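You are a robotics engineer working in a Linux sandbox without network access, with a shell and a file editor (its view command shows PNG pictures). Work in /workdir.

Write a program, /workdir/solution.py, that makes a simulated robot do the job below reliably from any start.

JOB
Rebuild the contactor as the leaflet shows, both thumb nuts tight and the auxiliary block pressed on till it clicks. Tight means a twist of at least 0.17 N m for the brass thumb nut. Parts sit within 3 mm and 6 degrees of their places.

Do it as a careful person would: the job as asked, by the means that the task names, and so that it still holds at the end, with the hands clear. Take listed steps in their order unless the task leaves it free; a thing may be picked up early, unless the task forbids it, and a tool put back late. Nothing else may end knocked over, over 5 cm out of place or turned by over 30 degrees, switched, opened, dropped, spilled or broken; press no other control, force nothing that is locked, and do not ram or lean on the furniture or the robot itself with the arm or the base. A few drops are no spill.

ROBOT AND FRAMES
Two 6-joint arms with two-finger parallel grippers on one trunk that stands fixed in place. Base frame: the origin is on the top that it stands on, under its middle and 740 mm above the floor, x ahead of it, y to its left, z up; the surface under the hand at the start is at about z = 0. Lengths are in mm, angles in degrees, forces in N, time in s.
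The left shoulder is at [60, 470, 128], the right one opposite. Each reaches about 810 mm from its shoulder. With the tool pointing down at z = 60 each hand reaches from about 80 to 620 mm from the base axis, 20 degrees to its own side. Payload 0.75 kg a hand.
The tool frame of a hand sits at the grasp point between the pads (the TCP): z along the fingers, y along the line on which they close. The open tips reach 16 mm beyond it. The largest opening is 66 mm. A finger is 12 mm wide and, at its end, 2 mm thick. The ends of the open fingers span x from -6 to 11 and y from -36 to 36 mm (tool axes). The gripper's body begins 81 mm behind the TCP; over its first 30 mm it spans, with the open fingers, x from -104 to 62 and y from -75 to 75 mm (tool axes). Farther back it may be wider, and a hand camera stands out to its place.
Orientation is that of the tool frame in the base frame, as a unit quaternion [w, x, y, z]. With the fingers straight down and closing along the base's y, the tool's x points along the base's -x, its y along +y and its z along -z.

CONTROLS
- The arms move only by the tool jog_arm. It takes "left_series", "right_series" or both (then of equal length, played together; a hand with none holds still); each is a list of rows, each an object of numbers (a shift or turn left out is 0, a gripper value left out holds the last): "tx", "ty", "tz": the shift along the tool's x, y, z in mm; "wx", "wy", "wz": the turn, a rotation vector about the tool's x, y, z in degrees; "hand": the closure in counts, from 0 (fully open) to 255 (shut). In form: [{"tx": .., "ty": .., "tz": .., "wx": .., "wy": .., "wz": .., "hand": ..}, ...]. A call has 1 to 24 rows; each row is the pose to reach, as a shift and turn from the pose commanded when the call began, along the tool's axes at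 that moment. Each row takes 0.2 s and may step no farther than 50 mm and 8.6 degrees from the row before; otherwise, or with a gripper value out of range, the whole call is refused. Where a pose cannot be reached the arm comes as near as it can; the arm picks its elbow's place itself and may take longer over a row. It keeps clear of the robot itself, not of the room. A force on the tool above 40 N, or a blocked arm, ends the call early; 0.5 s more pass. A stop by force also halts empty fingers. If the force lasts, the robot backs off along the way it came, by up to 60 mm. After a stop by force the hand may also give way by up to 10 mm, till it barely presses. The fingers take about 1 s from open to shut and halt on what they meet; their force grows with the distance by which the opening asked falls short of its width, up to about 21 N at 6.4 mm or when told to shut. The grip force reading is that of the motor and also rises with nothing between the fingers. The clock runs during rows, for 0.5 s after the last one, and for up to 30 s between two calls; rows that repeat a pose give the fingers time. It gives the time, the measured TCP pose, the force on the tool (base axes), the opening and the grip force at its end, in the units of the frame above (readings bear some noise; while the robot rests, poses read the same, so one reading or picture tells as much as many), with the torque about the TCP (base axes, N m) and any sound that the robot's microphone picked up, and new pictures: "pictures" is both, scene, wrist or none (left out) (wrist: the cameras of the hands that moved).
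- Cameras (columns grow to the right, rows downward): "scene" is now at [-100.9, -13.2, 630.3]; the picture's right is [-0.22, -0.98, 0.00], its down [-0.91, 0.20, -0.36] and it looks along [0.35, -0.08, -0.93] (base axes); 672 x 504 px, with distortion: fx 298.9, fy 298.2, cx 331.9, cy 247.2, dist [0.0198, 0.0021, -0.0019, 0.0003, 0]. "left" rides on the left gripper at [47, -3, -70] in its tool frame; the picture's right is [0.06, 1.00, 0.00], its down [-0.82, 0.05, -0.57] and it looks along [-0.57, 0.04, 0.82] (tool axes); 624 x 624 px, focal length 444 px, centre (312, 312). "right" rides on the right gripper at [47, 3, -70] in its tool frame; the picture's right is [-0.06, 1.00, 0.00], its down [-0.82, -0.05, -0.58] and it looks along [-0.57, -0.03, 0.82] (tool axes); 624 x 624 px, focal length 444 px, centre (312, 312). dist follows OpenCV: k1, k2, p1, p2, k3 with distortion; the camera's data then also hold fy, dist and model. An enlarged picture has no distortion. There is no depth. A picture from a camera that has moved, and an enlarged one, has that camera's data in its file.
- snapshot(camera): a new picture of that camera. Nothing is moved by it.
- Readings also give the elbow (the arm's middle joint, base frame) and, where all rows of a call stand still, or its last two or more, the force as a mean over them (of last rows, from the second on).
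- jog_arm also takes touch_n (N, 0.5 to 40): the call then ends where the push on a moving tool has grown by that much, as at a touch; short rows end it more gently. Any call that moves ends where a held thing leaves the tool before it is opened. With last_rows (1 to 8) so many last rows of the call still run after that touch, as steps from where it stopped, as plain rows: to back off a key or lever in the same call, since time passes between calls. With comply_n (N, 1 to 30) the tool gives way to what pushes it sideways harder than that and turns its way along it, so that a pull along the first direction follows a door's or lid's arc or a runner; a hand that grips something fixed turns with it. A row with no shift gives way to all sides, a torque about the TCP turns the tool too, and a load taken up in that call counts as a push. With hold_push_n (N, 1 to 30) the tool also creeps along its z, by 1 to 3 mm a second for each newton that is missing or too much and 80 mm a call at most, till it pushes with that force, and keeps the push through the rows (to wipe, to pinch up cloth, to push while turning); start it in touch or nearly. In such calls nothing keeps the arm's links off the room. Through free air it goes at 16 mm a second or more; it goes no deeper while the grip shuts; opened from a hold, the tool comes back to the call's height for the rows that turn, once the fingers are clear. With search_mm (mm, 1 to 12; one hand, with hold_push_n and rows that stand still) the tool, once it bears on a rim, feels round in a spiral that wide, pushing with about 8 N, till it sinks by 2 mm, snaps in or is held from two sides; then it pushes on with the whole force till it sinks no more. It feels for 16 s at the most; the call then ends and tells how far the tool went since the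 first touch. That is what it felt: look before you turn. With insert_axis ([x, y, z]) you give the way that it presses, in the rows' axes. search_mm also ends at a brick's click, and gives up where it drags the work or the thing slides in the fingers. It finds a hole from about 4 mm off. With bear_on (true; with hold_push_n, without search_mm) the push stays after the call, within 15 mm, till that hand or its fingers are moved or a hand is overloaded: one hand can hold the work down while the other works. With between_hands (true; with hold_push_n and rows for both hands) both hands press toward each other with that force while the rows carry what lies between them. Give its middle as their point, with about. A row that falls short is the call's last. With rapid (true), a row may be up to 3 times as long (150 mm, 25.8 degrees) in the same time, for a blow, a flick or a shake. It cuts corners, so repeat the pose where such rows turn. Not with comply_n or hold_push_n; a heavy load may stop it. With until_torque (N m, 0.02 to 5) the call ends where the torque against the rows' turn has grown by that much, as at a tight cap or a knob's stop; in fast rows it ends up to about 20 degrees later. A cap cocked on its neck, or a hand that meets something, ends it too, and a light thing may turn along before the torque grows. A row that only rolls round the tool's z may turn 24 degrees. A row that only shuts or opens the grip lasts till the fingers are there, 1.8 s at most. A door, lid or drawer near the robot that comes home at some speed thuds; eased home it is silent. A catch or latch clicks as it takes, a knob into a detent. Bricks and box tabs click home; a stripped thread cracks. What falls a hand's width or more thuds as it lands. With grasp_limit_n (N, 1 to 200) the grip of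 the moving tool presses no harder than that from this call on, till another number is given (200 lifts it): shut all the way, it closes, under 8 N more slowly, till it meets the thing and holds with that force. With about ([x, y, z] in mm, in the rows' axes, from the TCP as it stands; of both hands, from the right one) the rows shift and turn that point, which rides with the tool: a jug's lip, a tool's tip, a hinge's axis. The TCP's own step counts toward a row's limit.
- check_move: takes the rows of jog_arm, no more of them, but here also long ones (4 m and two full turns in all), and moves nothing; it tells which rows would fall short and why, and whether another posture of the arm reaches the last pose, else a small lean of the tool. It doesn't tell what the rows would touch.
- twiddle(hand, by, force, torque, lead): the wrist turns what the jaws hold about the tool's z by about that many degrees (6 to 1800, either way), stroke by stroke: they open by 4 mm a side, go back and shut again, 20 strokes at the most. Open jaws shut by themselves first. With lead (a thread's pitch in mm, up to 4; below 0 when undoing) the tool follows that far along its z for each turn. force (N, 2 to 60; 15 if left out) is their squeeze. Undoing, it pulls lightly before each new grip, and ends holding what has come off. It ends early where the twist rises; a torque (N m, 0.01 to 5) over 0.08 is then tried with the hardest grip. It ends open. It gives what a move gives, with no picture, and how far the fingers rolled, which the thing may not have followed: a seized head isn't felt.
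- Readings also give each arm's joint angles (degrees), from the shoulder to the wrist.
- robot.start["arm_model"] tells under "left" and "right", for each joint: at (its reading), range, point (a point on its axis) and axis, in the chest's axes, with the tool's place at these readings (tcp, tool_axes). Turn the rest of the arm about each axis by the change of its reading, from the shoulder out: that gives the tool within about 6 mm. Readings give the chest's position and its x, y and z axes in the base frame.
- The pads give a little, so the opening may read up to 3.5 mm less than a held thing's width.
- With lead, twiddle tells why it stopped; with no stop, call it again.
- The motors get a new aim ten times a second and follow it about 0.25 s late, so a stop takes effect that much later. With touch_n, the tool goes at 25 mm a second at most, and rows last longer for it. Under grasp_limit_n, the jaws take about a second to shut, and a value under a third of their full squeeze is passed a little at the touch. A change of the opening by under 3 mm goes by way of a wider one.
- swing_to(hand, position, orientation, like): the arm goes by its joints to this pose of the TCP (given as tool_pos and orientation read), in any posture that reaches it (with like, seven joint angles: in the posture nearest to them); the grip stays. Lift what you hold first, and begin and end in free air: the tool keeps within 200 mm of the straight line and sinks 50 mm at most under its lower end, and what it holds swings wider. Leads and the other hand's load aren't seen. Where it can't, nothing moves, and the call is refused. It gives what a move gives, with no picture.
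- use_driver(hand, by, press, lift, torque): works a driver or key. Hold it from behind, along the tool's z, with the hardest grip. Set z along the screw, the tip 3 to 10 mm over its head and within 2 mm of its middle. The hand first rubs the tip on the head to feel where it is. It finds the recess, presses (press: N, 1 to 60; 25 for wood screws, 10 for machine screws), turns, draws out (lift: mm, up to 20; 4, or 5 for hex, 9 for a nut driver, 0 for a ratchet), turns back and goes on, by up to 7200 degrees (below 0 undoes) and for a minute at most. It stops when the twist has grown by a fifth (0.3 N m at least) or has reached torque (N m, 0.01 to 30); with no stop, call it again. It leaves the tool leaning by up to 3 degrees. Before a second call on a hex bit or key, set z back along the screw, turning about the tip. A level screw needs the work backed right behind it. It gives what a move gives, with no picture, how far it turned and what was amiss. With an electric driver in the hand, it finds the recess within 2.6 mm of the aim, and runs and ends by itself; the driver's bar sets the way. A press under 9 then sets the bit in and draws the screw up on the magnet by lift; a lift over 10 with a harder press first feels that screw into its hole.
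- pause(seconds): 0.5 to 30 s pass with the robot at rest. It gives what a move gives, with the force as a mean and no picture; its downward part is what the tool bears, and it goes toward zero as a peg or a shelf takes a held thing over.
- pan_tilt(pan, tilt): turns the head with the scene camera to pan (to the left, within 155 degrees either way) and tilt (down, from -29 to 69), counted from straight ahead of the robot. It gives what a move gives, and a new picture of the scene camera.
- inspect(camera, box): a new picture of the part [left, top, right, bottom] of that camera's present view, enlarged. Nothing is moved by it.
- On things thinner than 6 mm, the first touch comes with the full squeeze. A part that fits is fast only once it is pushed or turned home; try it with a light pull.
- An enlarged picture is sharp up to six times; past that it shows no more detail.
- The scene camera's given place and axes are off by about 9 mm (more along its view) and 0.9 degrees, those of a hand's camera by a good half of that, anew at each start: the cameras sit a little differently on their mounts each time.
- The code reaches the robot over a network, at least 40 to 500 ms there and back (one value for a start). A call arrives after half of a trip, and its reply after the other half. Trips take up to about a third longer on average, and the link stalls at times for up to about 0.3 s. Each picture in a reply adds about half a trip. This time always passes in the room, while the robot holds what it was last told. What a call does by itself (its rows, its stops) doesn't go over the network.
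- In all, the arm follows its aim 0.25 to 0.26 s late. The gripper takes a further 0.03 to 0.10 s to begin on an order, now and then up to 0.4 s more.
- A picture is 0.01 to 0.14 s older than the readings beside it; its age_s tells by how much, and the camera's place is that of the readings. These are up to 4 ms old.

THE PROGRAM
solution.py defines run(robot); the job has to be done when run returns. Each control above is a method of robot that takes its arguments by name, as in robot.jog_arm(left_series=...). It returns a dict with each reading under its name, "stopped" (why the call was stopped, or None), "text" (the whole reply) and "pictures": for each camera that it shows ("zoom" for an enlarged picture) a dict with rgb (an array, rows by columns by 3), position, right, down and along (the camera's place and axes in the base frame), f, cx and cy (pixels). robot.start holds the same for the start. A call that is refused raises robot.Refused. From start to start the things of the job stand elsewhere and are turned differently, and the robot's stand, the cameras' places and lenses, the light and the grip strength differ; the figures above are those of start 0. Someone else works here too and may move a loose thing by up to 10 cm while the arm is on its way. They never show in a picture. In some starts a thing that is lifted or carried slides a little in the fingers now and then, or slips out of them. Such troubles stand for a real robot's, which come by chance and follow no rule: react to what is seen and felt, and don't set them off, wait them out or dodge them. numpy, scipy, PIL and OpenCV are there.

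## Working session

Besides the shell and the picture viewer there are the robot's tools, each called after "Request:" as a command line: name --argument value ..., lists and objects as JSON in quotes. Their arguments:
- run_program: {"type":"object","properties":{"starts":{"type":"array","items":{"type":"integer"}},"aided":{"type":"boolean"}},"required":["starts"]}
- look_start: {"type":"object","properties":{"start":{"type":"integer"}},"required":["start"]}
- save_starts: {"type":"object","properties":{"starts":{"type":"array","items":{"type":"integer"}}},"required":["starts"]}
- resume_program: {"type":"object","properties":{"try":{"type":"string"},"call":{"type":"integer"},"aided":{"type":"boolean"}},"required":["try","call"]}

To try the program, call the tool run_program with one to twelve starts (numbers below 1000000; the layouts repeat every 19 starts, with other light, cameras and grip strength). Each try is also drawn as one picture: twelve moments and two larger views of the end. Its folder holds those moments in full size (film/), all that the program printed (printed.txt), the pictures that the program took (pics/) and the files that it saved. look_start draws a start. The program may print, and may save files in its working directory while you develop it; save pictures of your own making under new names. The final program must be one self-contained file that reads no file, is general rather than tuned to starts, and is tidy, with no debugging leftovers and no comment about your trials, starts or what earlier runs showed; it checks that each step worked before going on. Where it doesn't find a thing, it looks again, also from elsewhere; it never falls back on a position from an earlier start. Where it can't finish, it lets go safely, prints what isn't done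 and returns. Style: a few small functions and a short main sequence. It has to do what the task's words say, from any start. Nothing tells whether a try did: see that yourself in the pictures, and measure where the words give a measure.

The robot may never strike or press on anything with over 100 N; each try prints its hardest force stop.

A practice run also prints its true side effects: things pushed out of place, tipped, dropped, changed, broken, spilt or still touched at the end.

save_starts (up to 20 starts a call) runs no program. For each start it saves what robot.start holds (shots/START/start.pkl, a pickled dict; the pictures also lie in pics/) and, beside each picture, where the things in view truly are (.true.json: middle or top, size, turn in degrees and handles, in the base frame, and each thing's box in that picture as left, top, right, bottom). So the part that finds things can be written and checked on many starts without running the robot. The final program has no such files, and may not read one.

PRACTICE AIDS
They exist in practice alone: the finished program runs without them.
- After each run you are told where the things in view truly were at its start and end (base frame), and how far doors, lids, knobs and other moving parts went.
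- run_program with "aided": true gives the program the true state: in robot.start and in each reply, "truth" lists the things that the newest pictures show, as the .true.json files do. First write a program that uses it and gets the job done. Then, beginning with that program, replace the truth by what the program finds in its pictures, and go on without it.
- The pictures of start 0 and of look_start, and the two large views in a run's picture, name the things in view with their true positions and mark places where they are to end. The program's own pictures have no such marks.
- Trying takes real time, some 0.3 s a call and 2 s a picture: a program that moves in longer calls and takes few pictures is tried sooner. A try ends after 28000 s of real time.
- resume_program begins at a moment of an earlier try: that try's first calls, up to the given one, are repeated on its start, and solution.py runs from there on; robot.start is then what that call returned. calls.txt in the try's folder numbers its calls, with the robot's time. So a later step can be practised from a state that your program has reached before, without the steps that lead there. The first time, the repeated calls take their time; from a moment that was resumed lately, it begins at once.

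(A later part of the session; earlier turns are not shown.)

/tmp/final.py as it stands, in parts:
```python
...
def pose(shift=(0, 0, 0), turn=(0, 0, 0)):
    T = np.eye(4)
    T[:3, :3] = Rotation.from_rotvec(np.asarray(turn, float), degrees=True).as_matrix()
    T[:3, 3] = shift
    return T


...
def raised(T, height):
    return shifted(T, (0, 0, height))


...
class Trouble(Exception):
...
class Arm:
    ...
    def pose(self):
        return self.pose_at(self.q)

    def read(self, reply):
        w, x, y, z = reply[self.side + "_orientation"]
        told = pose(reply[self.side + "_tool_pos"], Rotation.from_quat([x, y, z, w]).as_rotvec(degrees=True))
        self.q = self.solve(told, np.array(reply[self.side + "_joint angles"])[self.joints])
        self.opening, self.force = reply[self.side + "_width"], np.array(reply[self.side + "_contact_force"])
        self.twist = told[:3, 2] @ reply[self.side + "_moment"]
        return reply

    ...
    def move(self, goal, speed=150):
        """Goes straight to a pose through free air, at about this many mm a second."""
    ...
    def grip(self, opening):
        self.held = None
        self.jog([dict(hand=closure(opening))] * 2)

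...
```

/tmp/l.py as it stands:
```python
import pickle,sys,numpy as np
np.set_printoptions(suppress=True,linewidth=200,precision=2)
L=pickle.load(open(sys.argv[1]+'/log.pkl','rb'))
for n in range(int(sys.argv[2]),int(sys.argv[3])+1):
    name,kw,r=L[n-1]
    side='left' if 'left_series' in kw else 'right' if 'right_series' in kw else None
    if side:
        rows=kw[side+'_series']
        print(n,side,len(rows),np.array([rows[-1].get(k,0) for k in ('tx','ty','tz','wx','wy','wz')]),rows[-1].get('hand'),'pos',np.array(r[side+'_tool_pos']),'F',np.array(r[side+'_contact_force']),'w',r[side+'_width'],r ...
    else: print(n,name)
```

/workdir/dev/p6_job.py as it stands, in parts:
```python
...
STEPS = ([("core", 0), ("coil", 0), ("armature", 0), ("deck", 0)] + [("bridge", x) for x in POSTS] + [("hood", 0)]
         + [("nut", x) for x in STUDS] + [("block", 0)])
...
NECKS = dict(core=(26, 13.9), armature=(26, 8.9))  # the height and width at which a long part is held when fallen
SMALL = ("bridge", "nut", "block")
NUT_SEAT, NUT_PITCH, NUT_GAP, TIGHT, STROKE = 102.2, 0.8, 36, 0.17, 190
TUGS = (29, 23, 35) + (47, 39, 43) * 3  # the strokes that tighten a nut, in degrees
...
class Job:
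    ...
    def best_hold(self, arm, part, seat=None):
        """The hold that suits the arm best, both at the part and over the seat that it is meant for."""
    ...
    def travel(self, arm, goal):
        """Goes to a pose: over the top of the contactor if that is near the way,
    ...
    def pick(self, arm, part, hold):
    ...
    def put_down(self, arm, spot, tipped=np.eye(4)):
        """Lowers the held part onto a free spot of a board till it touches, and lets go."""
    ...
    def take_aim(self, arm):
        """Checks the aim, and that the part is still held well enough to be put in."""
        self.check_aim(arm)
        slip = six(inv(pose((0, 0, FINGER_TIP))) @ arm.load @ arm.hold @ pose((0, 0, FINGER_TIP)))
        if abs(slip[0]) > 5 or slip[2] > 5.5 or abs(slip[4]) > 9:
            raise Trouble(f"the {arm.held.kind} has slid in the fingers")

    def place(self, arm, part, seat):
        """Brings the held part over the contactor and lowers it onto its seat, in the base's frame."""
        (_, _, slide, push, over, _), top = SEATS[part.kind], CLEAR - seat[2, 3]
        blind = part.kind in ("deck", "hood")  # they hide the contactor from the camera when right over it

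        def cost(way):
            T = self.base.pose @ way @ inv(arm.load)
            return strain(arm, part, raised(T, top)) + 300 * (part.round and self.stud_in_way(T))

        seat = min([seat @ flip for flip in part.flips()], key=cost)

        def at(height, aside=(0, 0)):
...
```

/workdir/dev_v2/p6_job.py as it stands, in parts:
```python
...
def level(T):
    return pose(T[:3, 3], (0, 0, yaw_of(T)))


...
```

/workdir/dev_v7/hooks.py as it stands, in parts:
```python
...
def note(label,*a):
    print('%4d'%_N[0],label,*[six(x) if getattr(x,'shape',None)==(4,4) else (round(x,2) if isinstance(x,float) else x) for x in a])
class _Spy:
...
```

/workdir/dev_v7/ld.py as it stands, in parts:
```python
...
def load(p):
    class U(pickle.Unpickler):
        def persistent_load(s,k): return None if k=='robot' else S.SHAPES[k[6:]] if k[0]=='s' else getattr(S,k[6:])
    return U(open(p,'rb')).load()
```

```bash
cd /workdir; python3 /tmp/l.py runs/038_start35 236 250 | cut -c1-170; grep -E "TRUE|from the head|EXAMINE" runs/038_start35/printed.txt | head -24 | cut -c1-220
```

```text
236 right 2 [0 0 0 0 0 0] 255.0 pos [ 104.8 -135.6   30.8] F [0.3 2.1 0.5] w 55.3 32.7 t 358.7
237 right 12 [ -4.75  -0.5  -16.55  -0.01  -0.89   0.16] None pos [ 104.1 -138.7   40.7] F [-0.5 -0.6 -4.4] w 55.3 32.9 t 361.9
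238 right 5 [ -1.94  -2.12 -36.19   0.21   0.12   0.54] None pos [ 104.4 -142.6   76.4] F [-1.2 -0.5 -3.8] w 55.3 32.8 t 363.7
239 right 1 [0 0 0 0 0 0] None pos [ 104.7 -142.1   77. ] F [ 0.   0.  -3.8] w 55.3 32.9 t 364.7
240 right 6 [-62.74 -25.66 -60.87  -0.56   2.08 -20.15] None pos [138.9 -97.4 151.6] F [-1.9 -4.9 -2.1] w 55.3 32.8 t 367.8
241 right 10 [-151.14   50.5    13.56    0.22   -1.12    0.39] None pos [ 80.4  49.6 151.3] F [-0.4 -7.2 -2.6] w 55.3 32.4 t 370.6
242 right 1 [0 0 0 0 0 0] None pos [ 80.5  50.3 151.7] F [ 0.8 -7.5 -1.7] w 55.3 32.5 t 371.6
243 snapshot
244 right 6 [ -1.54  -1.01 -14.89   0.02   0.01   0.18] None pos [ 80.2  50.7 165.3] F [ 0.  -5.8 -2.6] w 55.3 33.2 t 376.9
245 right 1 [-0.89 -0.58 -8.73  0.01  0.    0.11] None pos [ 80.5  49.8 172. ] F [-0.2 -5.7 -2.7] w 55.3 33.2 t 377.9
246 right 11 [191.16 -18.82 -23.57   2.6   -1.6   20.63] None pos [ 90.7  -0.7 174.3] F [ 0.  -3.9 -3.5] w 3.3 0.0 t 379.8
247 snapshot
248 right 2 [0 0 0 0 0 0] 203.61363636363635 pos [ 90.5   0.5 175.3] F [-0.4 -3.2 -0.3] w 14.2 0.1 t 381.5
249 right 5 [ -3.83  -1.89 -26.33   0.05  -0.19   0.32] None pos [ 90.1   0.6 199.3] F [-0.1 -4.8 -2.2] w 14.2 0.1 t 383.4
250 right 2 [0 0 0 0 0 0] 0.0 pos [ 89.9   1.4 200.7] F [-0.3 -1.2 -0.5] w 65.6 0.1 t 385.1
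 243 mishap TRUE deck 84 41 foot 121 tilt 1 yaw -86
 247 mishap TRUE deck 82 -4 foot 0 tilt 170 yaw -86
 260 from the head [(0.34, array([80.99, -4.75,  9.02, 93.81])), (0.0, array([146.85,  32.23,   8.67,  94.2 ])), (0.0, array([145.63,  54.72,   7.36,  94.13]))]
 264 EXAMINE deck [ 92.44 -11.55 144.41  -0.34   0.75  87.6 ] [([82.0, -4.0, 11.0], -86.0, 170)]
 267 EXAMINE deck [ 92.44 -11.55  94.3   -0.34   0.75  87.6 ] [([82.0, -4.0, 11.0], -86.0, 170)]
 271 EXAMINE deck [150.   0.   5.   0.   0.   0.] [([82.0, -4.0, 11.0], -86.0, 170)]
 275 EXAMINE deck [77.68 77.43  5.08  0.    0.   93.18] [([82.0, -4.0, 11.0], -86.0, 170)]
 279 EXAMINE deck [  60. -150.    5.    0.    0.    0.] [([82.0, -4.0, 11.0], -86.0, 170)]
 284 EXAMINE deck [240.   0.   5.   0.   0.   0.] [([82.0, -4.0, 11.0], -86.0, 170)]
 288 EXAMINE deck [ 150. -150.    5.    0.    0.    0.] [([82.0, -4.0, 11.0], -86.0, 170)]
 293 EXAMINE deck [ 60. 150.   5.   0.   0.   0.] [([82.0, -4.0, 11.0], -86.0, 170)]
 297 EXAMINE deck [150. 150.   5.   0.   0.   0.] [([82.0, -4.0, 11.0], -86.0, 170)]
 302 EXAMINE deck [ 93.41 228.42   6.69   0.     0.    99.13] [([82.0, -4.0, 11.0], -86.0, 170)]
 307 EXAMINE deck [ 240. -150.    5.    0.    0.    0.] [([82.0, -4.0, 11.0], -86.0, 170)]
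 312 EXAMINE deck [240. 150.   5.   0.   0.   0.] [([82.0, -4.0, 11.0], -86.0, 170)]
 319 EXAMINE deck [  60. -300.    5.    0.    0.    0.] [([82.0, -4.0, 11.0], -86.0, 170)]
 325 EXAMINE deck [ 150. -300.    5.    0.    0.    0.] [([82.0, -4.0, 11.0], -86.0, 170)]
 332 EXAMINE deck [ 60. 300.   5.   0.   0.   0.] [([82.0, -4.0, 11.0], -86.0, 170)]
 338 EXAMINE deck [150. 300.   5.   0.   0.   0.] [([82.0, -4.0, 11.0], -86.0, 170)]
 342 EXAMINE deck [257.83 374.     2.17   0.     0.    98.83] [([82.0, -4.0, 11.0], -86.0, 170)]
 347 EXAMINE deck [ 240. -300.    5.    0.    0.    0.] [([82.0, -4.0, 11.0], -86.0, 170)]
 352 EXAMINE deck [240. 300.   5.   0.   0.   0.] [([82.0, -4.0, 11.0], -86.0, 170)]
 353 mishap TRUE deck 82 -4 foot 0 tilt 170 yaw -86
 366 from the head [(0.34, array([80.91, -4.8 ,  9.22, 93.84])), (0.0, array([146.69,  32.25,   9.04,  94.17])), (0.0, array([145.75,  54.78,   6.93,  94.06]))]
```

```bash
cd /workdir; cat > /tmp/sl.py <<'E'
import sys,re,glob,numpy as np
def vec(l): return np.array([float(x) for x in re.findall(r'-?\d+\.\d*(?:e-?\d+)?',l[l.index('['):])][:6])
for R in sorted(sum([glob.glob('runs/%s_start*'%k) for k in sys.argv[1:]],[])):
    kind=None; prev=None; out=[]; pushed=False
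    for l in open(R+'/printed.txt'):
        w=l.split()
        if len(w)<2: continue
        if w[1]=='=====': kind=w[2]
        elif w[1]=='grip' and '[' in l: prev=vec(l)*0; pushed=False; k=0
        elif w[1]=='sink': pushed=True
        elif w[1]=='load' and prev is not None:
            v=vec(l); d=v-prev; k+=1
            if (abs(d[2])>(2.5 if k>1 else 3.5) or abs(d[4])>5) and (not pushed or d[2]>2): out.append('%s %s look%d dz%.1f pitch%.0f%s'%(w[0],kind,k,d[2],d[4],'P' if pushed else ''))
            prev=v; pushed=False
        elif 'left the fingers' in l: out.append('OUT '+kind)
    if out: print(R[5:],'; '.join(out))
E
python3 /tmp/sl.py 028 029 030 031 032 033 034 035 036 037 038; ls -d runs/02[89]_* runs/03*_start* | wc -l
```

```text
031_start0 213 nut look1 dz4.7 pitch-2
031_start3 OUT core
031_start4 46 core look2 dz3.8 pitch1; 195 armature look2 dz4.2 pitch-2; 207 armature look3 dz3.6 pitch2P; 321 deck look3 dz3.9 pitch-1P; 826 deck look7 dz2.5 pitch-6P; 1002 deck look3 dz4.4 pitch-5P
032_start1 356 bridge look1 dz4.5 pitch-1; OUT bridge; 507 bridge look1 dz3.6 pitch-1
032_start18 298 bridge look2 dz2.7 pitch1; 355 bridge look1 dz4.0 pitch0; OUT hood; 1352 nut look2 dz2.8 pitch1
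032_start3 1120 nut look8 dz3.3 pitch1; 1351 nut look1 dz-3.9 pitch1
032_start4 253 deck look2 dz4.7 pitch-0; 1105 block look2 dz2.7 pitch0
033_start18 OUT hood; 215 nut look2 dz2.9 pitch0
034_start10 148 coil look3 dz4.9 pitch4P; 189 armature look2 dz6.9 pitch0; 473 bridge look2 dz3.7 pitch2; 554 hood look3 dz3.8 pitch0P
034_start11 284 bridge look1 dz3.8 pitch-1; 395 bridge look1 dz4.3 pitch-2; 461 bridge look1 dz4.2 pitch-0
034_start12 258 deck look3 dz2.7 pitch0P; 410 bridge look1 dz3.7 pitch-1; 465 bridge look2 dz-0.2 pitch-15; OUT bridge
035_start18 46 deck look2 dz6.7 pitch1; 235 nut look2 dz2.8 pitch-1
036_start19 307 bridge look1 dz3.5 pitch-1; 422 bridge look1 dz4.6 pitch2
036_start20 181 armature look2 dz2.7 pitch0; 401 bridge look1 dz3.9 pitch-1
036_start23 449 bridge look1 dz4.9 pitch-0
037_start20 107 hood look2 dz4.9 pitch-0
038_start28 479 bridge look1 dz4.4 pitch-1
038_start32 315 bridge look2 dz6.7 pitch-1; 363 bridge look1 dz4.9 pitch4; 367 bridge look2 dz-3.3 pitch-5
038_start33 113 coil look2 dz5.2 pitch0; 428 bridge look1 dz4.5 pitch-2; 533 bridge look1 dz4.0 pitch-3; 618 hood look3 dz2.6 pitch0P; 1137 block look2 dz3.3 pitch2
038_start34 427 bridge look1 dz4.0 pitch-2
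038_start35 242 deck look2 dz6.6 pitch1; OUT deck
038_start36 379 bridge look1 dz4.2 pitch-2
038_start37 56 core look2 dz3.3 pitch1; 315 bridge look1 dz5.0 pitch-2; 318 bridge look2 dz-3.2 pitch0; 366 bridge look1 dz5.3 pitch-1; 371 bridge look2 dz-2.5 pitch-1; 418 bridge look2 dz3.2 pitch0
41
```

```bash
cd /workdir; cat > /tmp/nt.py <<'E'
import sys,re,glob,numpy as np
np.set_printoptions(suppress=True,precision=1)
def vec(l): return np.array([float(x) for x in re.findall(r'-?\d+\.\d*(?:e-?\d+)?',l[l.index('['):])][:6])
for R in sorted(sum([glob.glob('runs/%s_start*'%k) for k in sys.argv[1:]],[])):
    kind=None; out=[]
    for l in open(R+'/printed.txt'):
        w=l.split()
        if len(w)<2: continue
        if w[1]=='=====': kind=w[2]; out.append('|' if kind=='nut' else '')
        if kind!='nut': continue
        if w[1]=='lean': out.append('L'+w[2])
        if w[1]=='seen': v=vec(l); out.append('(%.1f %.1f z%.1f t%.0f)'%(v[0],v[1],v[2],np.hypot(v[3],v[4])))
        if w[1]=='seated': v=vec(l); out.append('S[%.1f %.1f]'%(v[0],v[1]))
    print(R[5:],' '.join(o for o in out if o))
E
python3 /tmp/nt.py 036 038
```

```text
036_start19 | L15 (0.5 -1.2 z-0.7 t1) S[0.3 -1.5] | L20 (-1.4 -0.2 z-1.4 t2) S[0.4 -1.5]
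036_start20 | L5 (0.2 0.1 z-0.8 t3) S[0.0 -0.3] | L10 (-0.2 -0.5 z3.3 t1) (-0.7 -0.7 z-0.7 t3) S[-0.4 -0.9]
036_start21 | L0 (0.0 -0.6 z0.2 t2) L0 (-0.2 0.9 z-0.1 t2) S[-0.4 -0.3] | L5 (-0.5 -0.2 z-0.5 t1) S[0.2 -0.2]
036_start22 | L5 (-0.6 0.3 z0.4 t1) L0 (0.2 -0.2 z-0.1 t3) S[0.2 -0.4] | L0 (-0.1 -0.3 z4.9 t1) (-0.0 -0.3 z5.3 t2) (-0.5 -1.1 z-0.2 t2) S[0.7 -0.5]
036_start23 | L5 (0.6 -0.2 z3.6 t1) (0.6 -0.5 z-0.5 t1) S[0.2 0.9] | L0 (-1.2 0.2 z-0.1 t1) S[1.0 1.0]
036_start24 | L0 (1.7 2.5 z0.2 t1) L0 (-0.1 -0.0 z-0.2 t1) S[0.0 -0.2] S[0.2 -0.3] S[0.2 -0.3] S[0.2 -0.3] S[0.2 -0.3] S[0.1 -0.3] S[0.1 -0.3] S[0.2 -0.3] S[0.2 -0.2] S[0.2 -0.3]
036_start26 | L10 (0.3 -0.3 z-0.9 t2) S[0.3 -0.3] | L5 (-0.3 -0.9 z-0.5 t1) S[0.2 -0.8]
036_start27 | L-10 (-1.2 0.6 z3.4 t3) (-0.7 -0.1 z5.5 t0) (0.1 0.5 z6.2 t1) (-0.5 -0.2 z5.9 t1) (0.2 0.5 z6.4 t2) (-1.7 0.1 z0.3 t2) S[1.4 -0.7] | L5 (-0.6 -0.2 z-0.7 t2) S[-0.0 -0.7]
038_start24 | L0 (0.7 -0.1 z0.4 t1) L0 (-0.2 -0.0 z-0.1 t1) S[0.0 -0.1] | L0 (-0.5 -0.3 z4.8 t1) (-0.2 -0.4 z4.9 t0) (0.3 1.4 z6.5 t0) (-0.4 -0.7 z-0.5 t1) S[0.5 -0.4]
038_start28 | L0 (-0.1 -0.0 z0.2 t1) L0 (-0.4 0.7 z0.5 t3) S[-0.1 -0.2] | L0 (-0.2 -0.6 z-0.0 t2) S[0.3 -0.2]
038_start32 | L0 (-0.1 -0.5 z0.5 t1) L0 (-0.4 0.5 z-0.2 t1) S[-0.3 -0.2] | L0 (-0.5 -0.5 z0.2 t3) S[-0.0 -0.6]
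038_start33 | L0 (0.1 0.3 z0.5 t1) L0 (-0.0 0.6 z0.7 t3) S[-0.0 0.5] | L0 (0.2 -0.5 z4.9 t1) (1.0 1.6 z6.6 t1) (1.1 1.4 z6.4 t1) (0.3 -1.3 z-0.3 t1) S[1.0 0.5]
038_start34 | L0 (0.3 0.7 z0.5 t1) L0 (-0.1 0.7 z0.1 t3) S[-0.4 -0.0] | L0 (-0.3 -0.5 z0.4 t4) S[0.2 -0.1] S[-0.1 -0.1]
038_start35 
038_start36 | L0 (1.0 -1.3 z0.1 t2) L0 (-0.9 0.1 z5.0 t0) (0.5 -1.2 z6.4 t0) (-0.2 0.7 z5.8 t1) (-0.7 -0.5 z5.7 t0) (-0.1 0.7 z5.9 t0) (-1.7 0.3 z-0.1 t3) S[-0.6 -1.1] | L0 (0.9 0.7 z6.2 t0) (-0.7 -0.1 z4.9 t2) (-0.3 2.1 z6.3 t1) (-0.9 -0.8 z-0.6 t2) S[0.2 -1.1]
038_start37 | L20 (0.1 -0.3 z-1.9 t1) S[0.1 -0.1] | L20 (-0.4 0.1 z-0.9 t1) S[0.2 -0.4]
```

```bash
cd /workdir; cat dev/main_exp.py; grep -hE "mishap TRUE (hood|core)|Mishap" runs/03[23]_start18/printed.txt runs/031_start3/printed.txt | cut -c1-120 | head -20; grep -B1 -A1 "held thing left" runs/03[23]_start18/printed.txt runs/031_start3/printed.txt runs/032_start1/printed.txt | cut -c1-150
```

```text
_survey=Job.survey; _place=Job.place; _tighten=Job.tighten
DROPS={}
def survey(job):
    _survey(job)
    by=job.base.pose[1,3]
    if abs(by-60)<5:
        STEPS[:]=STEPS[:3]; DROPS.update(core=[((0,-50,0),15)],coil=[((0,-55,0),25)],armature=[((45,0,0),25)])
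    elif abs(by+48)<4:
        STEPS[:]=[('deck',0),('hood',0),('nut',46),('block',0)]; DROPS.update(nut=['over',((0,0,0),40)],block=[((0,-55,0),15),((50,0,0),15)]); Job.tighten=lambda *a:None
    elif abs(by+40)<4:
        STEPS[:]=[('deck',0),('hood',0),('nut',46),('nut',-46),('block',0)]; DROPS.update(deck=[((0,0,0),60)],hood=[((15,0,0),60)])
def place(job,arm,part,seat):
    if DROPS.get(part.kind):
        d=DROPS[part.kind].pop(0); note('DROP',part.kind,d)
        if d=='over':
            bench=job.bench(arm,part); job.put_down(arm,bench)
            for lie in ((0,90),(0,180)):
                job.pick(arm,part,part.hold(33)); job.put_down(arm,level(arm.picked_at),part.hold(-47)@arm.load); part.lay(part.pose,lie); part.round=False
        else:
            if part.kind in SMALL: arm.move(raised(job.bench(arm,part),50)@pose(turn=(0,0,-90*arm.sign))@part.hold(0))
            arm.move(raised(arm.pose,d[1])@pose(turn=d[0])); arm.grip(66)
        raise Trouble('dev drop')
    return _place(job,arm,part,seat)
Job.survey=survey; Job.place=place
_run=run
def _before(robot): pass
def run(robot):
    robot=_Spy(robot)
    try:
        _run(robot)
    finally:
        _pk.dump(_LOG,open('log.pkl','wb'))
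        print(' '*2500)
Mishap: the hood left the fingers.
 465 mishap TRUE hood 116 -260 foot 10 tilt 0 yaw -102
Mishap: the right arm met something.
Mishap: the contactor is not where it was.
Mishap: the contactor is not where it was.
Mishap: the contactor is not where it was.
Mishap: the contactor is not where it was.
Mishap: the contactor is not where it was.
Mishap: the contactor is not where it was.
Mishap: the contactor is not where it was.
Mishap: the contactor is not where it was.
Mishap: a move was refused (row 1 steps farther than a row can; nothing moved).
Mishap: the hood left the fingers.
 108 mishap TRUE hood 115 -259 foot 10 tilt 0 yaw -101
Mishap: a nut did not run down.
Mishap: a nut did not run down.
Mishap: a nut did not run down.
Mishap: a nut did not run down.
Mishap: a nut did not run down.
Mishap: a nut did not run down.
runs/032_start18/printed.txt- 461 grip [-0.66 -0.86 -0.72 -0.3   0.14  0.2 ] [1.  1.3 1.7] 0.0
runs/032_start18/printed.txt: 464 STOPPED jog_arm stopped in row 5 (right hand): the held thing left the tool; the commanded pose is now the measured 
runs/032_start18/printed.txt-Mishap: the hood left the fingers.
--
runs/032_start18/printed.txt- 773 nut [-46.06   0.22 102.6    0.     0.    -0.48] [ 0.73  1.32 -2.29 -0.55  0.58  5.83] [-0.3   0.17 -0.23  0.45  0.35
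runs/032_start18/printed.txt: 774 STOPPED jog_arm stopped in row 23 (right hand): the held thing left the tool; the commanded pose is now the measured
runs/032_start18/printed.txt- 775 LONG (-27, -95, [168, -37]) 0.04
--
runs/032_start18/printed.txt- 828 AFTER (-29, -96, [171, -20])
runs/032_start18/printed.txt: 829 STOPPED jog_arm stopped in row 21 (right hand): the held thing left the tool; the commanded pose is now the measured
runs/032_start18/printed.txt- 830 LONG (-31, -120, [194, -21]) 0.03
--
runs/032_start18/printed.txt- 876 AFTER (-34, -124, [193, -8])
runs/032_start18/printed.txt: 877 STOPPED jog_arm stopped in row 14 (right hand): the held thing left the tool; the commanded pose is now the measured
runs/032_start18/printed.txt- 878 LONG (-34, -125, [196, 0]) 0.03
--
runs/032_start18/printed.txt- 945 nut [-45.79   0.09 102.29   0.     0.    -0.07] [-0.34  0.51  0.74 -0.    0.02 -0.08] [ 0.27 -0.66  0.32  0.02  0.06
runs/032_start18/printed.txt: 946 STOPPED jog_arm stopped in row 23 (right hand): the held thing left the tool; the commanded pose is now the measured
runs/032_start18/printed.txt- 947 LONG (-36, -131, [198, 9]) 0.04
--
runs/032_start18/printed.txt- 991 AFTER (-37, -136, [198, 23])
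runs/032_start18/printed.txt: 992 STOPPED jog_arm stopped in row 21 (right hand): the held thing left the tool; the commanded pose is now the measured
runs/032_start18/printed.txt- 993 LONG (-38, -140, [202, 28]) 0.05
--
runs/032_start18/printed.txt-1156 nut [-45.82   0.06 102.45   0.     0.     3.55] [-0.76  0.36  0.52  0.05 -0.1  -0.3 ] [ 0.16 -0.9  -0.33  0.15  0.31
runs/032_start18/printed.txt:1157 STOPPED jog_arm stopped in row 22 (left hand): the held thing left the tool; the commanded pose is now the measured 
runs/032_start18/printed.txt-1158 LONG (-39, -152, [209, 40]) 0.06
--
runs/032_start18/printed.txt-1208 AFTER (-40, -158, [212, 52])
runs/032_start18/printed.txt:1209 STOPPED jog_arm stopped in row 15 (left hand): the held thing left the tool; the commanded pose is now the measured 
runs/032_start18/printed.txt-1210 LONG (-40, -159, [218, 55]) 0.06
--
runs/032_start18/printed.txt-1285 nut [-45.67   0.07 102.45   0.     0.     0.02] [ 1.26 -0.42  0.8  -0.08 -0.32 -0.24] [-0.19  0.08  0.67 -0.13 -0.66
runs/032_start18/printed.txt:1286 STOPPED jog_arm stopped in row 20 (left hand): the held thing left the tool; the commanded pose is now the measured 
runs/032_start18/printed.txt-1287 LONG (-42, -160, [225, 59]) 0.04
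--
runs/033_start18/printed.txt- 104 grip [-0.24 -0.72 -0.08 -0.2   0.07  0.23] [0.1 1.4 1.4] 0.0
runs/033_start18/printed.txt: 107 STOPPED jog_arm stopped in row 5 (right hand): the held thing left the tool; the commanded pose is now the measured 
runs/033_start18/printed.txt-Mishap: the hood left the fingers.
--
runs/032_start1/printed.txt- 405 TEXT every row is in reach
runs/032_start1/printed.txt: 406 STOPPED jog_arm stopped in row 5 (left hand): the held thing left the tool; the commanded pose is now the measured on
runs/032_start1/printed.txt-Mishap: the bridge left the fingers.
--
runs/032_start1/printed.txt- 707 LOOSENED (-61, -70, [143, 1]) 0.15
runs/032_start1/printed.txt: 768 STOPPED jog_arm stopped in row 4 (right hand): the held thing left the tool; the commanded pose is now the measured o
runs/032_start1/printed.txt- 779 CAL 2:0.23/0.12@-64,-70 6:0.20/0.12@-67,-70 11:0.25/0.18@-71,-70 14:0.28/0.16@-75,-70 19:0.31/0.17@-77,-71 22:0.35/0.
--
runs/032_start1/printed.txt- 803 nut [-46.29   0.99 102.29   0.     0.     0.08] [-0.29 -0.    0.65 -0.19  0.16  0.06] [-0.45 -0.32  0.07  0.14 -0.28 
runs/032_start1/printed.txt: 804 STOPPED jog_arm stopped in row 21 (right hand): the held thing left the tool; the commanded pose is now the measured 
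runs/032_start1/printed.txt- 805 LONG (-91, -70, [156, 20]) 0.06
--
runs/032_start1/printed.txt- 863 nut [-46.25   0.98 102.25   0.     0.     0.01] [-0.67 -0.4   0.93  0.17 -0.21  0.1 ] [-0.15  0.42 -0.24  0.01  0.08 
runs/032_start1/printed.txt: 864 STOPPED jog_arm stopped in row 20 (right hand): the held thing left the tool; the commanded pose is now the measured 
runs/032_start1/printed.txt- 865 LONG (-93, -67, [166, 45]) 0.06
--
runs/032_start1/printed.txt-1067 nut [-46.52   0.93 102.71   0.     0.     0.17] [ 0.89  0.67 -1.67  0.09  0.42 -0.07] [ 0.03  0.38 -0.42  0.22  0.04 
runs/032_start1/printed.txt:1068 STOPPED jog_arm stopped in row 22 (left hand): the held thing left the tool; the commanded pose is now the measured o
runs/032_start1/printed.txt-1069 LONG (-98, -89, [193, 57]) 0.03
```

```bash
cd /workdir; python3 - <<'E'
p='dev/p6_job.py'; s=open(p).read()
s=s.replace('''SMALL = ("bridge", "nut", "block")
''','''SMALL, BROAD = ("bridge", "nut", "block"), ("deck", "hood")
''')
s=s.replace('''        if abs(slip[0]) > 5 or slip[2] > 5.5 or abs(slip[4]) > 9:
''','''        sagged = slip[2] > 5.5 and arm.held.kind not in BROAD  # those are safer on the studs than carried back
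        if sagged or abs(slip[0]) > 5 or abs(slip[4]) > 9:
''')
s=s.replace('''blind = part.kind in ("deck", "hood")''','''blind = part.kind in BROAD''')
open(p,'w').write(s)
E
cat > dev/main_exp2.py <<'E'
_survey=Job.survey; _place=Job.place
DROPS={}
def survey(job):
    _survey(job)
    by=job.base.pose[1,3]
    if abs(by-60)<5:
        STEPS[:]=STEPS[:3]; DROPS.update(coil=[((0,-55,0),25)],armature=[((45,0,0),25)])
    elif abs(by+1)<3.5:
        STEPS[:]=STEPS[:3]; DROPS.update(coil=[((50,0,0),25)],armature=[((0,0,0),10),((-45,0,0),25)])
    elif abs(by+48)<4:
        STEPS[:]=STEPS[:4]; DROPS.update(coil=['mid'],armature=['mid'],deck=['thin'])
    else:
        STEPS[:]=[('deck',0),('hood',0)]; DROPS.update(deck=['mid','thin'],hood=['mid','mid'])
def place(job,arm,part,seat):
    if DROPS.get(part.kind):
        d=DROPS[part.kind].pop(0); note('DROP',part.kind,d)
        if d=='thin':
            job.put_down(arm,level(arm.picked_at)); part.tips=5; job.pick(arm,part,job.best_hold(arm,part,seat)); part.tips=-1.5
            return _place(job,arm,part,seat)
        if d=='mid':
            T=arm.pose.copy(); T[:3,3]=job.base.pose[:3,3]+(0,150*arm.sign,133+arm.load[2,3]); job.travel(arm,T); arm.grip(66)
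        else:
            arm.move(raised(arm.pose,d[1])@pose(turn=d[0])); arm.grip(66)
        raise Trouble('dev drop')
    return _place(job,arm,part,seat)
Job.survey=survey; Job.place=place
_run=run
def run(robot):
    robot=_Spy(robot)
    try:
        _run(robot)
    finally:
        _pk.dump(_LOG,open('log.pkl','wb'))
        print(' '*2500)
E
./build.sh dev/main_exp2.py
```

```text
(no output)
```

Request:
run_program --starts '[22,20,19,35]' --aided true

```text
start 22: the program ran to its end; ended at 886 s after 332 calls; force stops 0; side effects: none; picture: runs/039_start22/film.png
truly, at the start (base frame, mm): contactor base middle [158.0, 60.0, 57.0], turned -75.0 degrees; iron core middle [40.0, 226.0, 28.0], turned -84.0 degrees; yellow coil middle [112.0, 219.0, 21.0], turned -98.0 degrees; red armature middle [188.0, 231.0, 31.0], turned -94.0 degrees; brown contact deck middle [70.0, -180.0, 16.0], turned -90.0 degrees; grey arc hood middle [160.0, -185.0, 25.0], turned -97.0 degrees; copper contact bridge middle [41.0, 322.0, 15.0], turned -85.0 degrees; copper contact bridge middle [113.0, 322.0, 15.0], turned -102.0 degrees; copper contact bridge middle [185.0, 321.0, 15.0], turned -81.0 degrees; brass thumb nut middle [63.0, -282.0, 18.0], turned -93.0 degrees; brass thumb nut middle [125.0, -285.0, 18.0], turned -93.0 degrees; white auxiliary block middle [205.0, -281.0, 27.0], turned -85.0 degrees; contactor leaflet middle [461.0, 98.0, 133.0], turned -95.0 degrees; magnet board middle [113.0, 274.0, 5.0], turned -90.0 degrees; housing board middle [136.0, -216.0, 9.0], turned -93.0 degrees
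truly, at the end (base frame, mm): contactor base middle [163.0, 49.0, 57.0], turned -76.0 degrees; iron core middle [163.0, 49.0, 31.0], turned -76.0 degrees; yellow coil middle [140.0, 161.0, 18.0], turned -83.0 degrees; red armature middle [188.0, 231.0, 31.0], turned -94.0 degrees; brown contact deck middle [70.0, -180.0, 16.0], turned -90.0 degrees; grey arc hood middle [160.0, -185.0, 25.0], turned -97.0 degrees; copper contact bridge middle [41.0, 322.0, 15.0], turned -85.0 degrees; copper contact bridge middle [113.0, 322.0, 15.0], turned -102.0 degrees; copper contact bridge middle [185.0, 321.0, 15.0], turned -81.0 degrees; brass thumb nut middle [63.0, -282.0, 18.0], turned -93.0 degrees; brass thumb nut middle [125.0, -285.0, 18.0], turned -93.0 degrees; white auxiliary block middle [205.0, -281.0, 27.0], turned -85.0 degrees; magnet board middle [113.0, 274.0, 5.0], turned -90.0 degrees; housing board middle [136.0, -216.0, 9.0], turned -93.0 degrees; contactor leaflet middle [461.0, 98.0, 133.0], turned -95.0 degrees

start 20: the program ran to its end; ended at 946 s after 422 calls; force stops 0; side effects: none; picture: runs/039_start20/film.png
truly, at the start (base frame, mm): contactor base middle [142.0, -1.0, 57.0], turned -71.0 degrees; iron core middle [-7.0, 213.0, 28.0], turned -86.0 degrees; yellow coil middle [65.0, 204.0, 21.0], turned -100.0 degrees; red armature middle [141.0, 215.0, 31.0], turned -96.0 degrees; brown contact deck middle [32.0, -191.0, 16.0], turned -106.0 degrees; grey arc hood middle [117.0, -220.0, 25.0], turned -113.0 degrees; copper contact bridge middle [-4.0, 309.0, 15.0], turned -87.0 degrees; copper contact bridge middle [68.0, 307.0, 15.0], turned -104.0 degrees; copper contact bridge middle [140.0, 305.0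, 15.0], turned -83.0 degrees; brass thumb nut middle [-3.0, -287.0, 18.0], turned -109.0 degrees; brass thumb nut middle [56.0, -307.0, 18.0], turned -109.0 degrees; white auxiliary block middle [134.0, -325.0, 27.0], turned -101.0 degrees; contactor leaflet middle [372.0, 110.0, 133.0], turned -89.0 degrees; magnet board middle [66.0, 259.0, 5.0], turned -92.0 degrees; housing board middle [86.0, -243.0, 9.0], turned -109.0 degrees
truly, at the end (base frame, mm): contactor base middle [142.0, -1.0, 57.0], turned -71.0 degrees; iron core middle [142.0, -2.0, 31.0], turned -71.0 degrees; yellow coil middle [81.0, 206.0, 34.0], turned -84.0 degrees; red armature middle [141.0, 215.0, 31.0], turned -96.0 degrees; brown contact deck middle [32.0, -191.0, 16.0], turned -106.0 degrees; grey arc hood middle [117.0, -220.0, 25.0], turned -113.0 degrees; copper contact bridge middle [-4.0, 309.0, 15.0], turned -87.0 degrees; copper contact bridge middle [68.0, 307.0, 15.0], turned -104.0 degrees; copper contact bridge middle [140.0, 305.0, 15.0], turned -83.0 degrees; brass thumb nut middle [-3.0, -287.0, 18.0], turned -109.0 degrees; brass thumb nut middle [56.0, -307.0, 18.0], turned -109.0 degrees; white auxiliary block middle [134.0, -325.0, 27.0], turned -101.0 degrees; housing board middle [86.0, -243.0, 9.0], turned -109.0 degrees; magnet board middle [66.0, 259.0, 5.0], turned -92.0 degrees; contactor leaflet middle [372.0, 110.0, 133.0], turned -89.0 degrees

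start 19: the program ran to its end; ended at 946 s after 573 calls; force stops 0; side effects: none; picture: runs/039_start19/film.png
truly, at the start (base frame, mm): contactor base middle [181.0, -48.0, 57.0], turned -88.0 degrees; iron core middle [18.0, 160.0, 28.0], turned -98.0 degrees; yellow coil middle [86.0, 135.0, 21.0], turned -112.0 degrees; red armature middle [163.0, 130.0, 31.0], turned -108.0 degrees; brown contact deck middle [12.0, -236.0, 16.0], turned -89.0 degrees; grey arc hood middle [102.0, -239.0, 25.0], turned -96.0 degrees; copper contact bridge middle [41.0, 253.0, 15.0], turned -99.0 degrees; copper contact bridge middle [111.0, 235.0, 15.0], turned -116.0 degrees; copper contact bridge middle [181.0, 218.0, 15.0], turned -95.0 degrees; brass thumb nut middle [7.0, -338.0, 18.0], turned -92.0 degrees; brass thumb nut middle [69.0, -340.0, 18.0], turned -92.0 degrees; white auxiliary block middle [149.0, -334.0, 27.0], turned -84.0 degrees; contactor leaflet middle [395.0, -181.0, 133.0], turned -87.0 degrees; magnet board middle [99.0, 189.0, 5.0], turned -104.0 degrees; housing board middle [79.0, -270.0, 9.0], turned -92.0 degrees
truly, at the end (base frame, mm): contactor base middle [181.0, -48.0, 57.0], turned -88.0 degrees; yellow coil middle [182.0, -48.0, 36.0], turned -88.0 degrees; red armature middle [181.0, -49.0, 74.0], turned 92.0 degrees; brown contact deck middle [181.0, -49.0, 76.0], turned -88.0 degrees; grey arc hood middle [102.0, -239.0, 25.0], turned -96.0 degrees; copper contact bridge middle [41.0, 253.0, 15.0], turned -99.0 degrees; copper contact bridge middle [111.0, 235.0, 15.0], turned -116.0 degrees; copper contact bridge middle [181.0, 218.0, 15.0], turned -95.0 degrees; brass thumb nut middle [7.0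, -338.0, 18.0], turned -92.0 degrees; brass thumb nut middle [69.0, -340.0, 18.0], turned -92.0 degrees; white auxiliary block middle [149.0, -334.0, 27.0], turned -84.0 degrees; housing board middle [79.0, -270.0, 9.0], turned -92.0 degrees; magnet board middle [99.0, 189.0, 5.0], turned -104.0 degrees; contactor leaflet middle [404.0, -181.0, 133.0], turned -89.0 degrees

start 35: the program ran to its end; ended at 481 s after 274 calls; force stops 0; side effects: ct hood was dropped, not set down; ct deck was dropped, not set down; picture: runs/039_start35/film.png
truly, at the start (base frame, mm): contactor base middle [140.0, 44.0, 57.0], turned -86.0 degrees; iron core middle [62.0, 219.0, 28.0], turned -75.0 degrees; yellow coil middle [134.0, 224.0, 21.0], turned -89.0 degrees; red armature middle [207.0, 249.0, 31.0], turned -85.0 degrees; brown contact deck middle [109.0, -149.0, 16.0], turned -108.0 degrees; grey arc hood middle [193.0, -180.0, 25.0], turned -115.0 degrees; copper contact bridge middle [47.0, 313.0, 15.0], turned -76.0 degrees; copper contact bridge middle [118.0, 325.0, 15.0], turned -93.0 degrees; copper contact bridge middle [189.0, 337.0, 15.0], turned -72.0 degrees; brass thumb nut middle [71.0, -244.0, 18.0], turned -111.0 degrees; brass thumb nut middle [130.0, -265.0, 18.0], turned -111.0 degrees; white auxiliary block middle [207.0, -286.0, 27.0], turned -103.0 degrees; housing board middle [162.0, -203.0, 9.0], turned -111.0 degrees; magnet board middle [125.0, 278.0, 5.0], turned -81.0 degrees
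truly, at the end (base frame, mm): contactor base middle [140.0, 45.0, 57.0], turned -86.0 degrees; iron core middle [62.0, 219.0, 28.0], turned -75.0 degrees; yellow coil middle [134.0, 224.0, 21.0], turned -89.0 degrees; red armature middle [207.0, 249.0, 31.0], turned -85.0 degrees; brown contact deck middle [140.0, 45.0, 76.0], turned -85.0 degrees; grey arc hood middle [140.0, 45.0, 95.0], turned -85.0 degrees; copper contact bridge middle [47.0, 313.0, 15.0], turned -76.0 degrees; copper contact bridge middle [118.0, 325.0, 15.0], turned -93.0 degrees; copper contact bridge middle [189.0, 337.0, 15.0], turned -72.0 degrees; brass thumb nut middle [71.0, -244.0, 18.0], turned -111.0 degrees; brass thumb nut middle [130.0, -265.0, 18.0], turned -111.0 degrees; white auxiliary block middle [207.0, -286.0, 27.0], turned -103.0 degrees; housing board middle [162.0, -203.0, 9.0], turned -111.0 degrees; magnet board middle [125.0, 278.0, 5.0], turned -81.0 degrees; contactor leaflet middle [446.0, -7.0, 133.0], turned -85.0 degrees
```

```bash
cd /workdir; for s in 22 20 19 35; do echo == $s; grep -E "=====|DROP|Mishap|TRUE|lies|sighted|Given|rebuilt|seated|STOPPED|from the head" runs/039_start$s/printed.txt | cut -c1-170 | head -42; done
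```

```text
== 22
  25 ===== core 0 60
  88 seated 0.77 [ 0.19 -0.79  0.43 -0.83  0.38  0.05]
  88 ===== coil 0 66
 111 DROP coil ((0, -55, 0), 25)
Mishap: dev drop.
 114 mishap TRUE coil 139 163 foot 0 tilt 17 yaw -80
 125 from the head [(0.56, array([138.99, 160.88,   1.84,  95.46])), (0.34, array([193.54, 195.11,   1.26,  -0.19])), (0.0, array([ 211.7 , -288.8 ,    3.31,   95.74]))]
 128 sighted 0.45 [140.23 156.45   7.26   0.     0.    98.79]
 128 lies [(37, 0.55, (0, 180), 6), (31, 0.52, (0, 0), 5), (28, 0.59, (0, 180), 8)]
Mishap: the fingers did not get down beside the coil.
 143 mishap TRUE coil 139 163 foot 0 tilt 17 yaw -80
 154 from the head [(0.57, array([140.59, 159.71,   0.07,  91.56])), (0.35, array([196.69, 196.67,  -4.85,   0.4 ])), (0.0, array([ 210.45, -287.68,    6.03,   95.14]))]
 157 sighted 0.42 [141.21 156.49   1.92   0.     0.    96.49]
 157 lies [(26, 0.53, (0, 180), 5), (23, 0.58, (0, 180), 10), (23, 0.54, (0, 0), 10)]
Mishap: the fingers did not get down beside the coil.
 167 mishap TRUE coil 140 161 foot 0 tilt 17 yaw -83
 178 from the head [(0.59, array([140.12, 158.59,   0.37,  91.41])), (0.32, array([197.5 , 197.16,  -5.32,   0.38])), (0.31, array([ 172.8 ,   55.74,    7.56, -165.6 ]))]
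 181 sighted 0.42 [141.26 156.72  -0.38   0.     0.    96.38]
 181 lies [(27, 0.53, (0, 180), 6), (22, 0.56, (0, 180), 10), (19, 0.53, (0, 0), 10)]
Mishap: the fingers did not get down beside the coil.
 193 mishap TRUE coil 140 161 foot 0 tilt 17 yaw -83
 204 from the head [(0.5, array([140.03, 159.47,   1.69,  91.28])), (0.34, array([197.45, 197.11,  -5.14,   0.34])), (0.0, array([ 211.45, -288.6 ,    3.83,   95.47]))]
 207 sighted 0.44 [141.38 156.68   3.     0.     0.    96.42]
 207 lies [(30, 0.53, (0, 180), 6), (29, 0.58, (0, 180), 9), (26, 0.54, (0, 0), 9)]
Mishap: the fingers did not get down beside the coil.
 219 mishap TRUE coil 140 161 foot 0 tilt 17 yaw -83
 230 from the head [(0.5, array([140.63, 159.72,  -0.03,  91.33])), (0.34, array([197.13, 196.86,  -5.55,   0.26])), (0.0, array([ 210.26, -287.53,    6.49,   95.14]))]
 233 sighted 0.43 [141.2  156.45   1.66   0.     0.    96.55]
 233 lies [(38, 0.55, (0, 180), 9), (26, 0.61, (0, 180), 11), (21, 0.52, (0, 0), 10)]
Mishap: the coil is not where it was.
 238 mishap TRUE coil 140 161 foot 0 tilt 17 yaw -83
 249 from the head [(0.5, array([140.61, 159.77,   0.02,  91.36])), (0.33, array([197.08, 196.93,  -4.39,   0.36])), (0.0, array([ 209.78, -287.07,    7.59,   94.82]))]
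 252 sighted 0.44 [140.91 156.83   3.34   0.     0.    96.64]
 252 lies [(28, 0.58, (0, 180), 9), (25, 0.55, (0, 0), 9), (23, 0.49, (0, 0), 3)]
Mishap: the coil is not where it was.
 257 mishap TRUE coil 140 161 foot 0 tilt 17 yaw -83
 268 from the head [(0.51, array([140.49, 159.59,   0.41,  91.47])), (0.33, array([197.43, 197.08,  -5.11,   0.37])), (0.0, array([ 210.62, -287.84,    5.63,   95.27]))]
 271 sighted 0.44 [140.82 157.37   3.22   0.     0.    97.25]
 271 lies [(33, 0.55, (0, 180), 2), (25, 0.6, (0, 180), 10), (22, 0.55, (0, 0), 10)]
Mishap: the fingers did not get down beside the coil.
 283 mishap TRUE coil 140 161 foot 0 tilt 17 yaw -83
 294 from the head [(0.5, array([140.15, 159.46,   0.11,  91.02])), (0.36, array([197.18, 196.94,  -5.75,   0.45])), (0.0, array([ 210.63, -287.84,    5.71,   95.28]))]
== 20
  26 ===== core 0 62
  93 seated 0.73 [ 0.68 -0.94  0.74 -0.83 -0.49  0.01]
  93 ===== coil 0 68
 114 DROP coil ((50, 0, 0), 25)
Mishap: dev drop.
 117 mishap TRUE coil 81 203 foot 10 tilt 90 yaw -84
 128 from the head [(0.66, array([  85.49,  209.43,   -7.74, -174.35])), (0.33, array([301.08,   7.24,   6.46,   3.01])), (0.23, array([  50.2 ,   17.3 ,    4.47, -160.45
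 131 sighted 0.56 [  81.46  197.63    3.5    -0.     -0.   -173.96]
 131 lies [(45, 0.57, (0, -90), 1), (44, 0.56, (0, -90), 1), (38, 0.54, (90, -90), 1)]
Mishap: the coil is not between the fingers.
 152 mishap TRUE coil 81 204 foot 10 tilt 90 yaw -84
 164 from the head [(0.67, array([  85.36,  209.75,   -7.37, -174.36])), (0.31, array([301.91,   8.74,   7.59,  93.03])), (0.23, array([  50.01,   17.32,    5.05, -160.29
 167 sighted 0.55 [ 80.29 197.96   3.23   0.     0.     5.99]
 167 lies [(44, 0.56, (0, -90), 1), (42, 0.55, (0, -90), 1), (37, 0.53, (90, -90), 1)]
Mishap: the coil is not between the fingers.
 184 mishap TRUE coil 81 204 foot 10 tilt 90 yaw -84
 196 from the head [(0.68, array([  84.78,  210.79,   -6.63, -173.96])), (0.32, array([308.03, 138.52,  18.16, -11.39])), (0.31, array([301.79,   8.74,   7.83,  93.05]))]
 199 sighted 0.57 [ 80.04 199.15   2.65   0.     0.     6.07]
 199 lies [(47, 0.57, (0, -90), 0), (45, 0.57, (0, -90), 0), (35, 0.53, (90, -90), 1)]
Mishap: the coil is not between the fingers.
 218 mishap TRUE coil 81 205 foot 10 tilt 90 yaw -85
 230 from the head [(0.67, array([  84.98,  211.47,   -7.05, -174.84])), (0.32, array([308.77, 138.78,  17.21, -12.13])), (0.31, array([302.12,   8.77,   7.23,  93.02]))]
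 233 sighted 0.56 [  81.12  199.96    3.36   -0.     -0.   -174.42]
 233 lies [(45, 0.57, (0, -90), 1), (44, 0.56, (0, -90), 1), (33, 0.52, (90, -90), 1)]
Mishap: the coil is not between the fingers.
 251 mishap TRUE coil 81 205 foot 10 tilt 90 yaw -85
 263 from the head [(0.67, array([  84.75,  211.65,   -6.82, -174.5 ])), (0.32, array([307.71, 138.52,  18.65, -11.6 ])), (0.3, array([301.85,   8.77,   7.76,  93.  ]))]
 266 sighted 0.57 [  80.95  200.1     3.06   -0.     -0.   -174.34]
 266 lies [(47, 0.57, (0, -90), 1), (45, 0.57, (0, -90), 0), (34, 0.53, (90, -90), 1)]
Mishap: the coil is not between the fingers.
 283 mishap TRUE coil 81 206 foot 10 tilt 90 yaw -85
 295 from the head [(0.69, array([  84.66,  212.83,   -7.44, -174.33])), (0.32, array([311.07,   9.22,   9.7 ,  92.72])), (0.31, array([308.41, 138.63,  17.71, -11.76]))]
 298 sighted 0.53 [  81.22  200.11    0.27   -0.     -0.   -174.25]
 298 lies [(45, 0.56, (0, -90), 1), (44, 0.57, (0, -90), 1), (36, 0.54, (90, -90), 1)]
Mishap: the coil is not between the fingers.
 315 mishap TRUE coil 80 208 foot 10 tilt 90 yaw -84
 327 from the head [(0.67, array([  84.19,  213.6 ,   -6.6 , -174.06])), (0.32, array([308.28, 138.67,  17.85, -11.77])), (0.32, array([299.08,   6.41,   9.33,   0.93]))]
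 330 sighted 0.54 [ 79.31 200.99   0.06   0.     0.     6.01]
 330 lies [(44, 0.56, (0, -90), 1), (42, 0.55, (0, -90), 0), (39, 0.54, (90, -90), 1)]
Mishap: the coil is not between the fingers.
 349 mishap TRUE coil 81 206 foot 10 tilt 90 yaw -84
 361 from the head [(0.67, array([  84.65,  211.77,   -7.17, -173.89])), (0.32, array([301.53,   7.28,   5.76,   3.02])), (0.23, array([  49.9,   17.4,    5.3, -160.2]))]
== 19
  26 ===== core 0 61
  96 seated 0.63 [ 0.55 -0.04  0.6   0.11 -0.21  0.09]
  96 ===== coil 0 66
 116 DROP coil mid
Mishap: dev drop.
 119 mishap TRUE coil 265 -6 foot 0 tilt 180 yaw -1
 129 from the head [(0.82, array([265.12,  -3.31,  -3.36,  -0.84])), (0.32, array([ 153.65, -335.07,    6.6 ,  -89.07])), (0.31, array([171.83, 132.61,  11.11, 166.31]))]
 132 sighted 0.77 [263.01  -1.52  -0.6    0.     0.    -0.75]
 132 lies [(117, 0.88, (0, 180), 1), (106, 0.8, (0, 0), 1), (33, 0.59, (0, 180), 18)]
 152 STOPPED jog_arm stopped in row 5 (right hand): the held thing left the tool; the commanded pose is now the measured one
Mishap: the coil left the fingers.
 153 mishap TRUE coil 266 -10 foot 0 tilt 180 yaw -1
 167 seated 0.41 [-0.22 -3.58  8.41 -1.12  5.01 -0.15]
 167 from the head [(0.82, array([266.97,  -6.74,  -4.16,  -0.17])), (0.57, array([ 107.69, -206.07,    7.65,  175.11])), (0.33, array([171.5 , 132.26,  11.72, 165.87]))]
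 171 sighted 0.34 [264.29 -24.97  39.51   0.     0.    91.83]
 171 lies [(11, 0.45, (0, 180), 1), (6, 0.43, (0, 0), 4), (2, 0.41, (0, 0), 2)]
 175 sighted 0.38 [263.5   -8.24  39.82   0.     0.    91.74]
 175 lies [(17, 0.47, (0, 180), 6), (10, 0.45, (0, 180), 12), (9, 0.43, (0, 0), 6)]
 179 sighted 0.83 [265.03  -4.95  -1.08   0.     0.   179.77]
 179 lies [(106, 0.81, (0, 0), 0), (96, 0.82, (0, 180), 0), (28, 0.57, (0, 0), 14)]
 299 seated 0.68 [-1.86  1.02 -0.5  -0.06  0.51  0.07]
 299 ===== armature 0 257
Mishap: the armature is not where it was.
 303 mishap TRUE armature 118 168 foot 10 tilt 0 yaw -126
 314 from the head [(0.83, array([116.65, 169.85,   7.42,  54.31])), (0.18, array([ 341.16, -311.17,    4.49, -178.06])), (0.15, array([   9.12, -176.01,    3.96,   -0.93
 317 sighted 0.77 [120.06 171.79   9.42   0.     0.    54.02]
 317 lies [(91, 0.77, (0, 0), 0), (-22, 0.34, (90, -90), 12), (-78, np.float64(0.05), (0, 0), 6)]
 335 DROP armature mid
Mishap: dev drop.
 338 mishap TRUE armature 155 125 foot 10 tilt 90 yaw -128
 348 from the head [(0.82, array([153.02, 126.81,   9.88, -37.55])), (0.18, array([ 341.52, -311.69,    4.02, -178.27])), (0.12, array([ -23.19, -255.28,    3.79,   89.06
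 351 sighted 0.71 [156.2  128.45  10.22   0.     0.   -37.73]
 351 lies [(107, 0.7, (90, -90), 1), (-51, 0.25, (90, -90), 9), (-53, 0.19, (0, 0), 2)]
 414 sighted 0.75 [ 77.98 140.06   9.56   0.     0.    94.49]
 414 lies [(74, 0.78, (0, 0), 1), (-23, 0.33, (90, -90), 6), (-39, 0.25, (90, -90), 4)]
 480 seated 0.75 [ 0.64  0.08 -0.05 -0.12 -0.59 -0.16]
 480 ===== deck 0 349
 499 DROP deck thin
 570 seated 0.7 [ 0.18 -0.52 -0.12 -0.28  0.12  0.02]
The contactor is rebuilt.
== 35
  26 ===== deck 0 61
  44 DROP deck mid
Mishap: dev drop.
  47 mishap TRUE deck 138 -109 foot 10 tilt 0 yaw -107
  57 from the head [(0.79, array([ 137.21, -109.4 ,    9.02,   72.64]))]
  60 sighted 0.69 [ 136.22 -108.41   10.33    0.      0.     73.18]
  60 lies [(189, 0.69, (0, 0), 0), (-165, 0.16, (0, 0), 1)]
  77 DROP deck thin
 148 seated 0.73 [-0.42 -0.02  0.2  -0.32 -0.   -0.37]
 148 ===== hood 0 97
 169 DROP hood mid
Mishap: dev drop.
 172 mishap TRUE hood 138 -106 foot 10 tilt 0 yaw -113
 182 from the head [(0.89, array([ 137.72, -107.3 ,    5.73,   66.93])), (0.17, array([  83.1 , -126.93,    5.66,   68.91])), (0.0, array([125.97,  31.74,   3.92,  93.98]
 185 sighted 0.77 [ 135.63 -105.16   10.33    0.      0.     67.52]
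 185 lies [(112, 0.82, (0, 0), 1), (-57, 0.22, (0, 0), 2)]
 203 DROP hood mid
Mishap: dev drop.
 206 mishap TRUE hood 142 -108 foot 10 tilt 0 yaw -111
 216 from the head [(0.89, array([ 141.65, -109.36,    5.83,   69.03])), (0.18, array([  90.59, -129.96,   -0.81,   69.07])), (0.0, array([126.71,  20.73,   4.04,  94.04]
 219 sighted 0.83 [ 139.32 -107.88   10.21    0.      0.     69.44]
 219 lies [(114, 0.84, (0, 0), 1), (-80, 0.14, (0, 0), 5)]
 271 seated 0.84 [ 0.52 -0.11  0.34 -0.11 -0.15  0.09]
The contactor is rebuilt.
```

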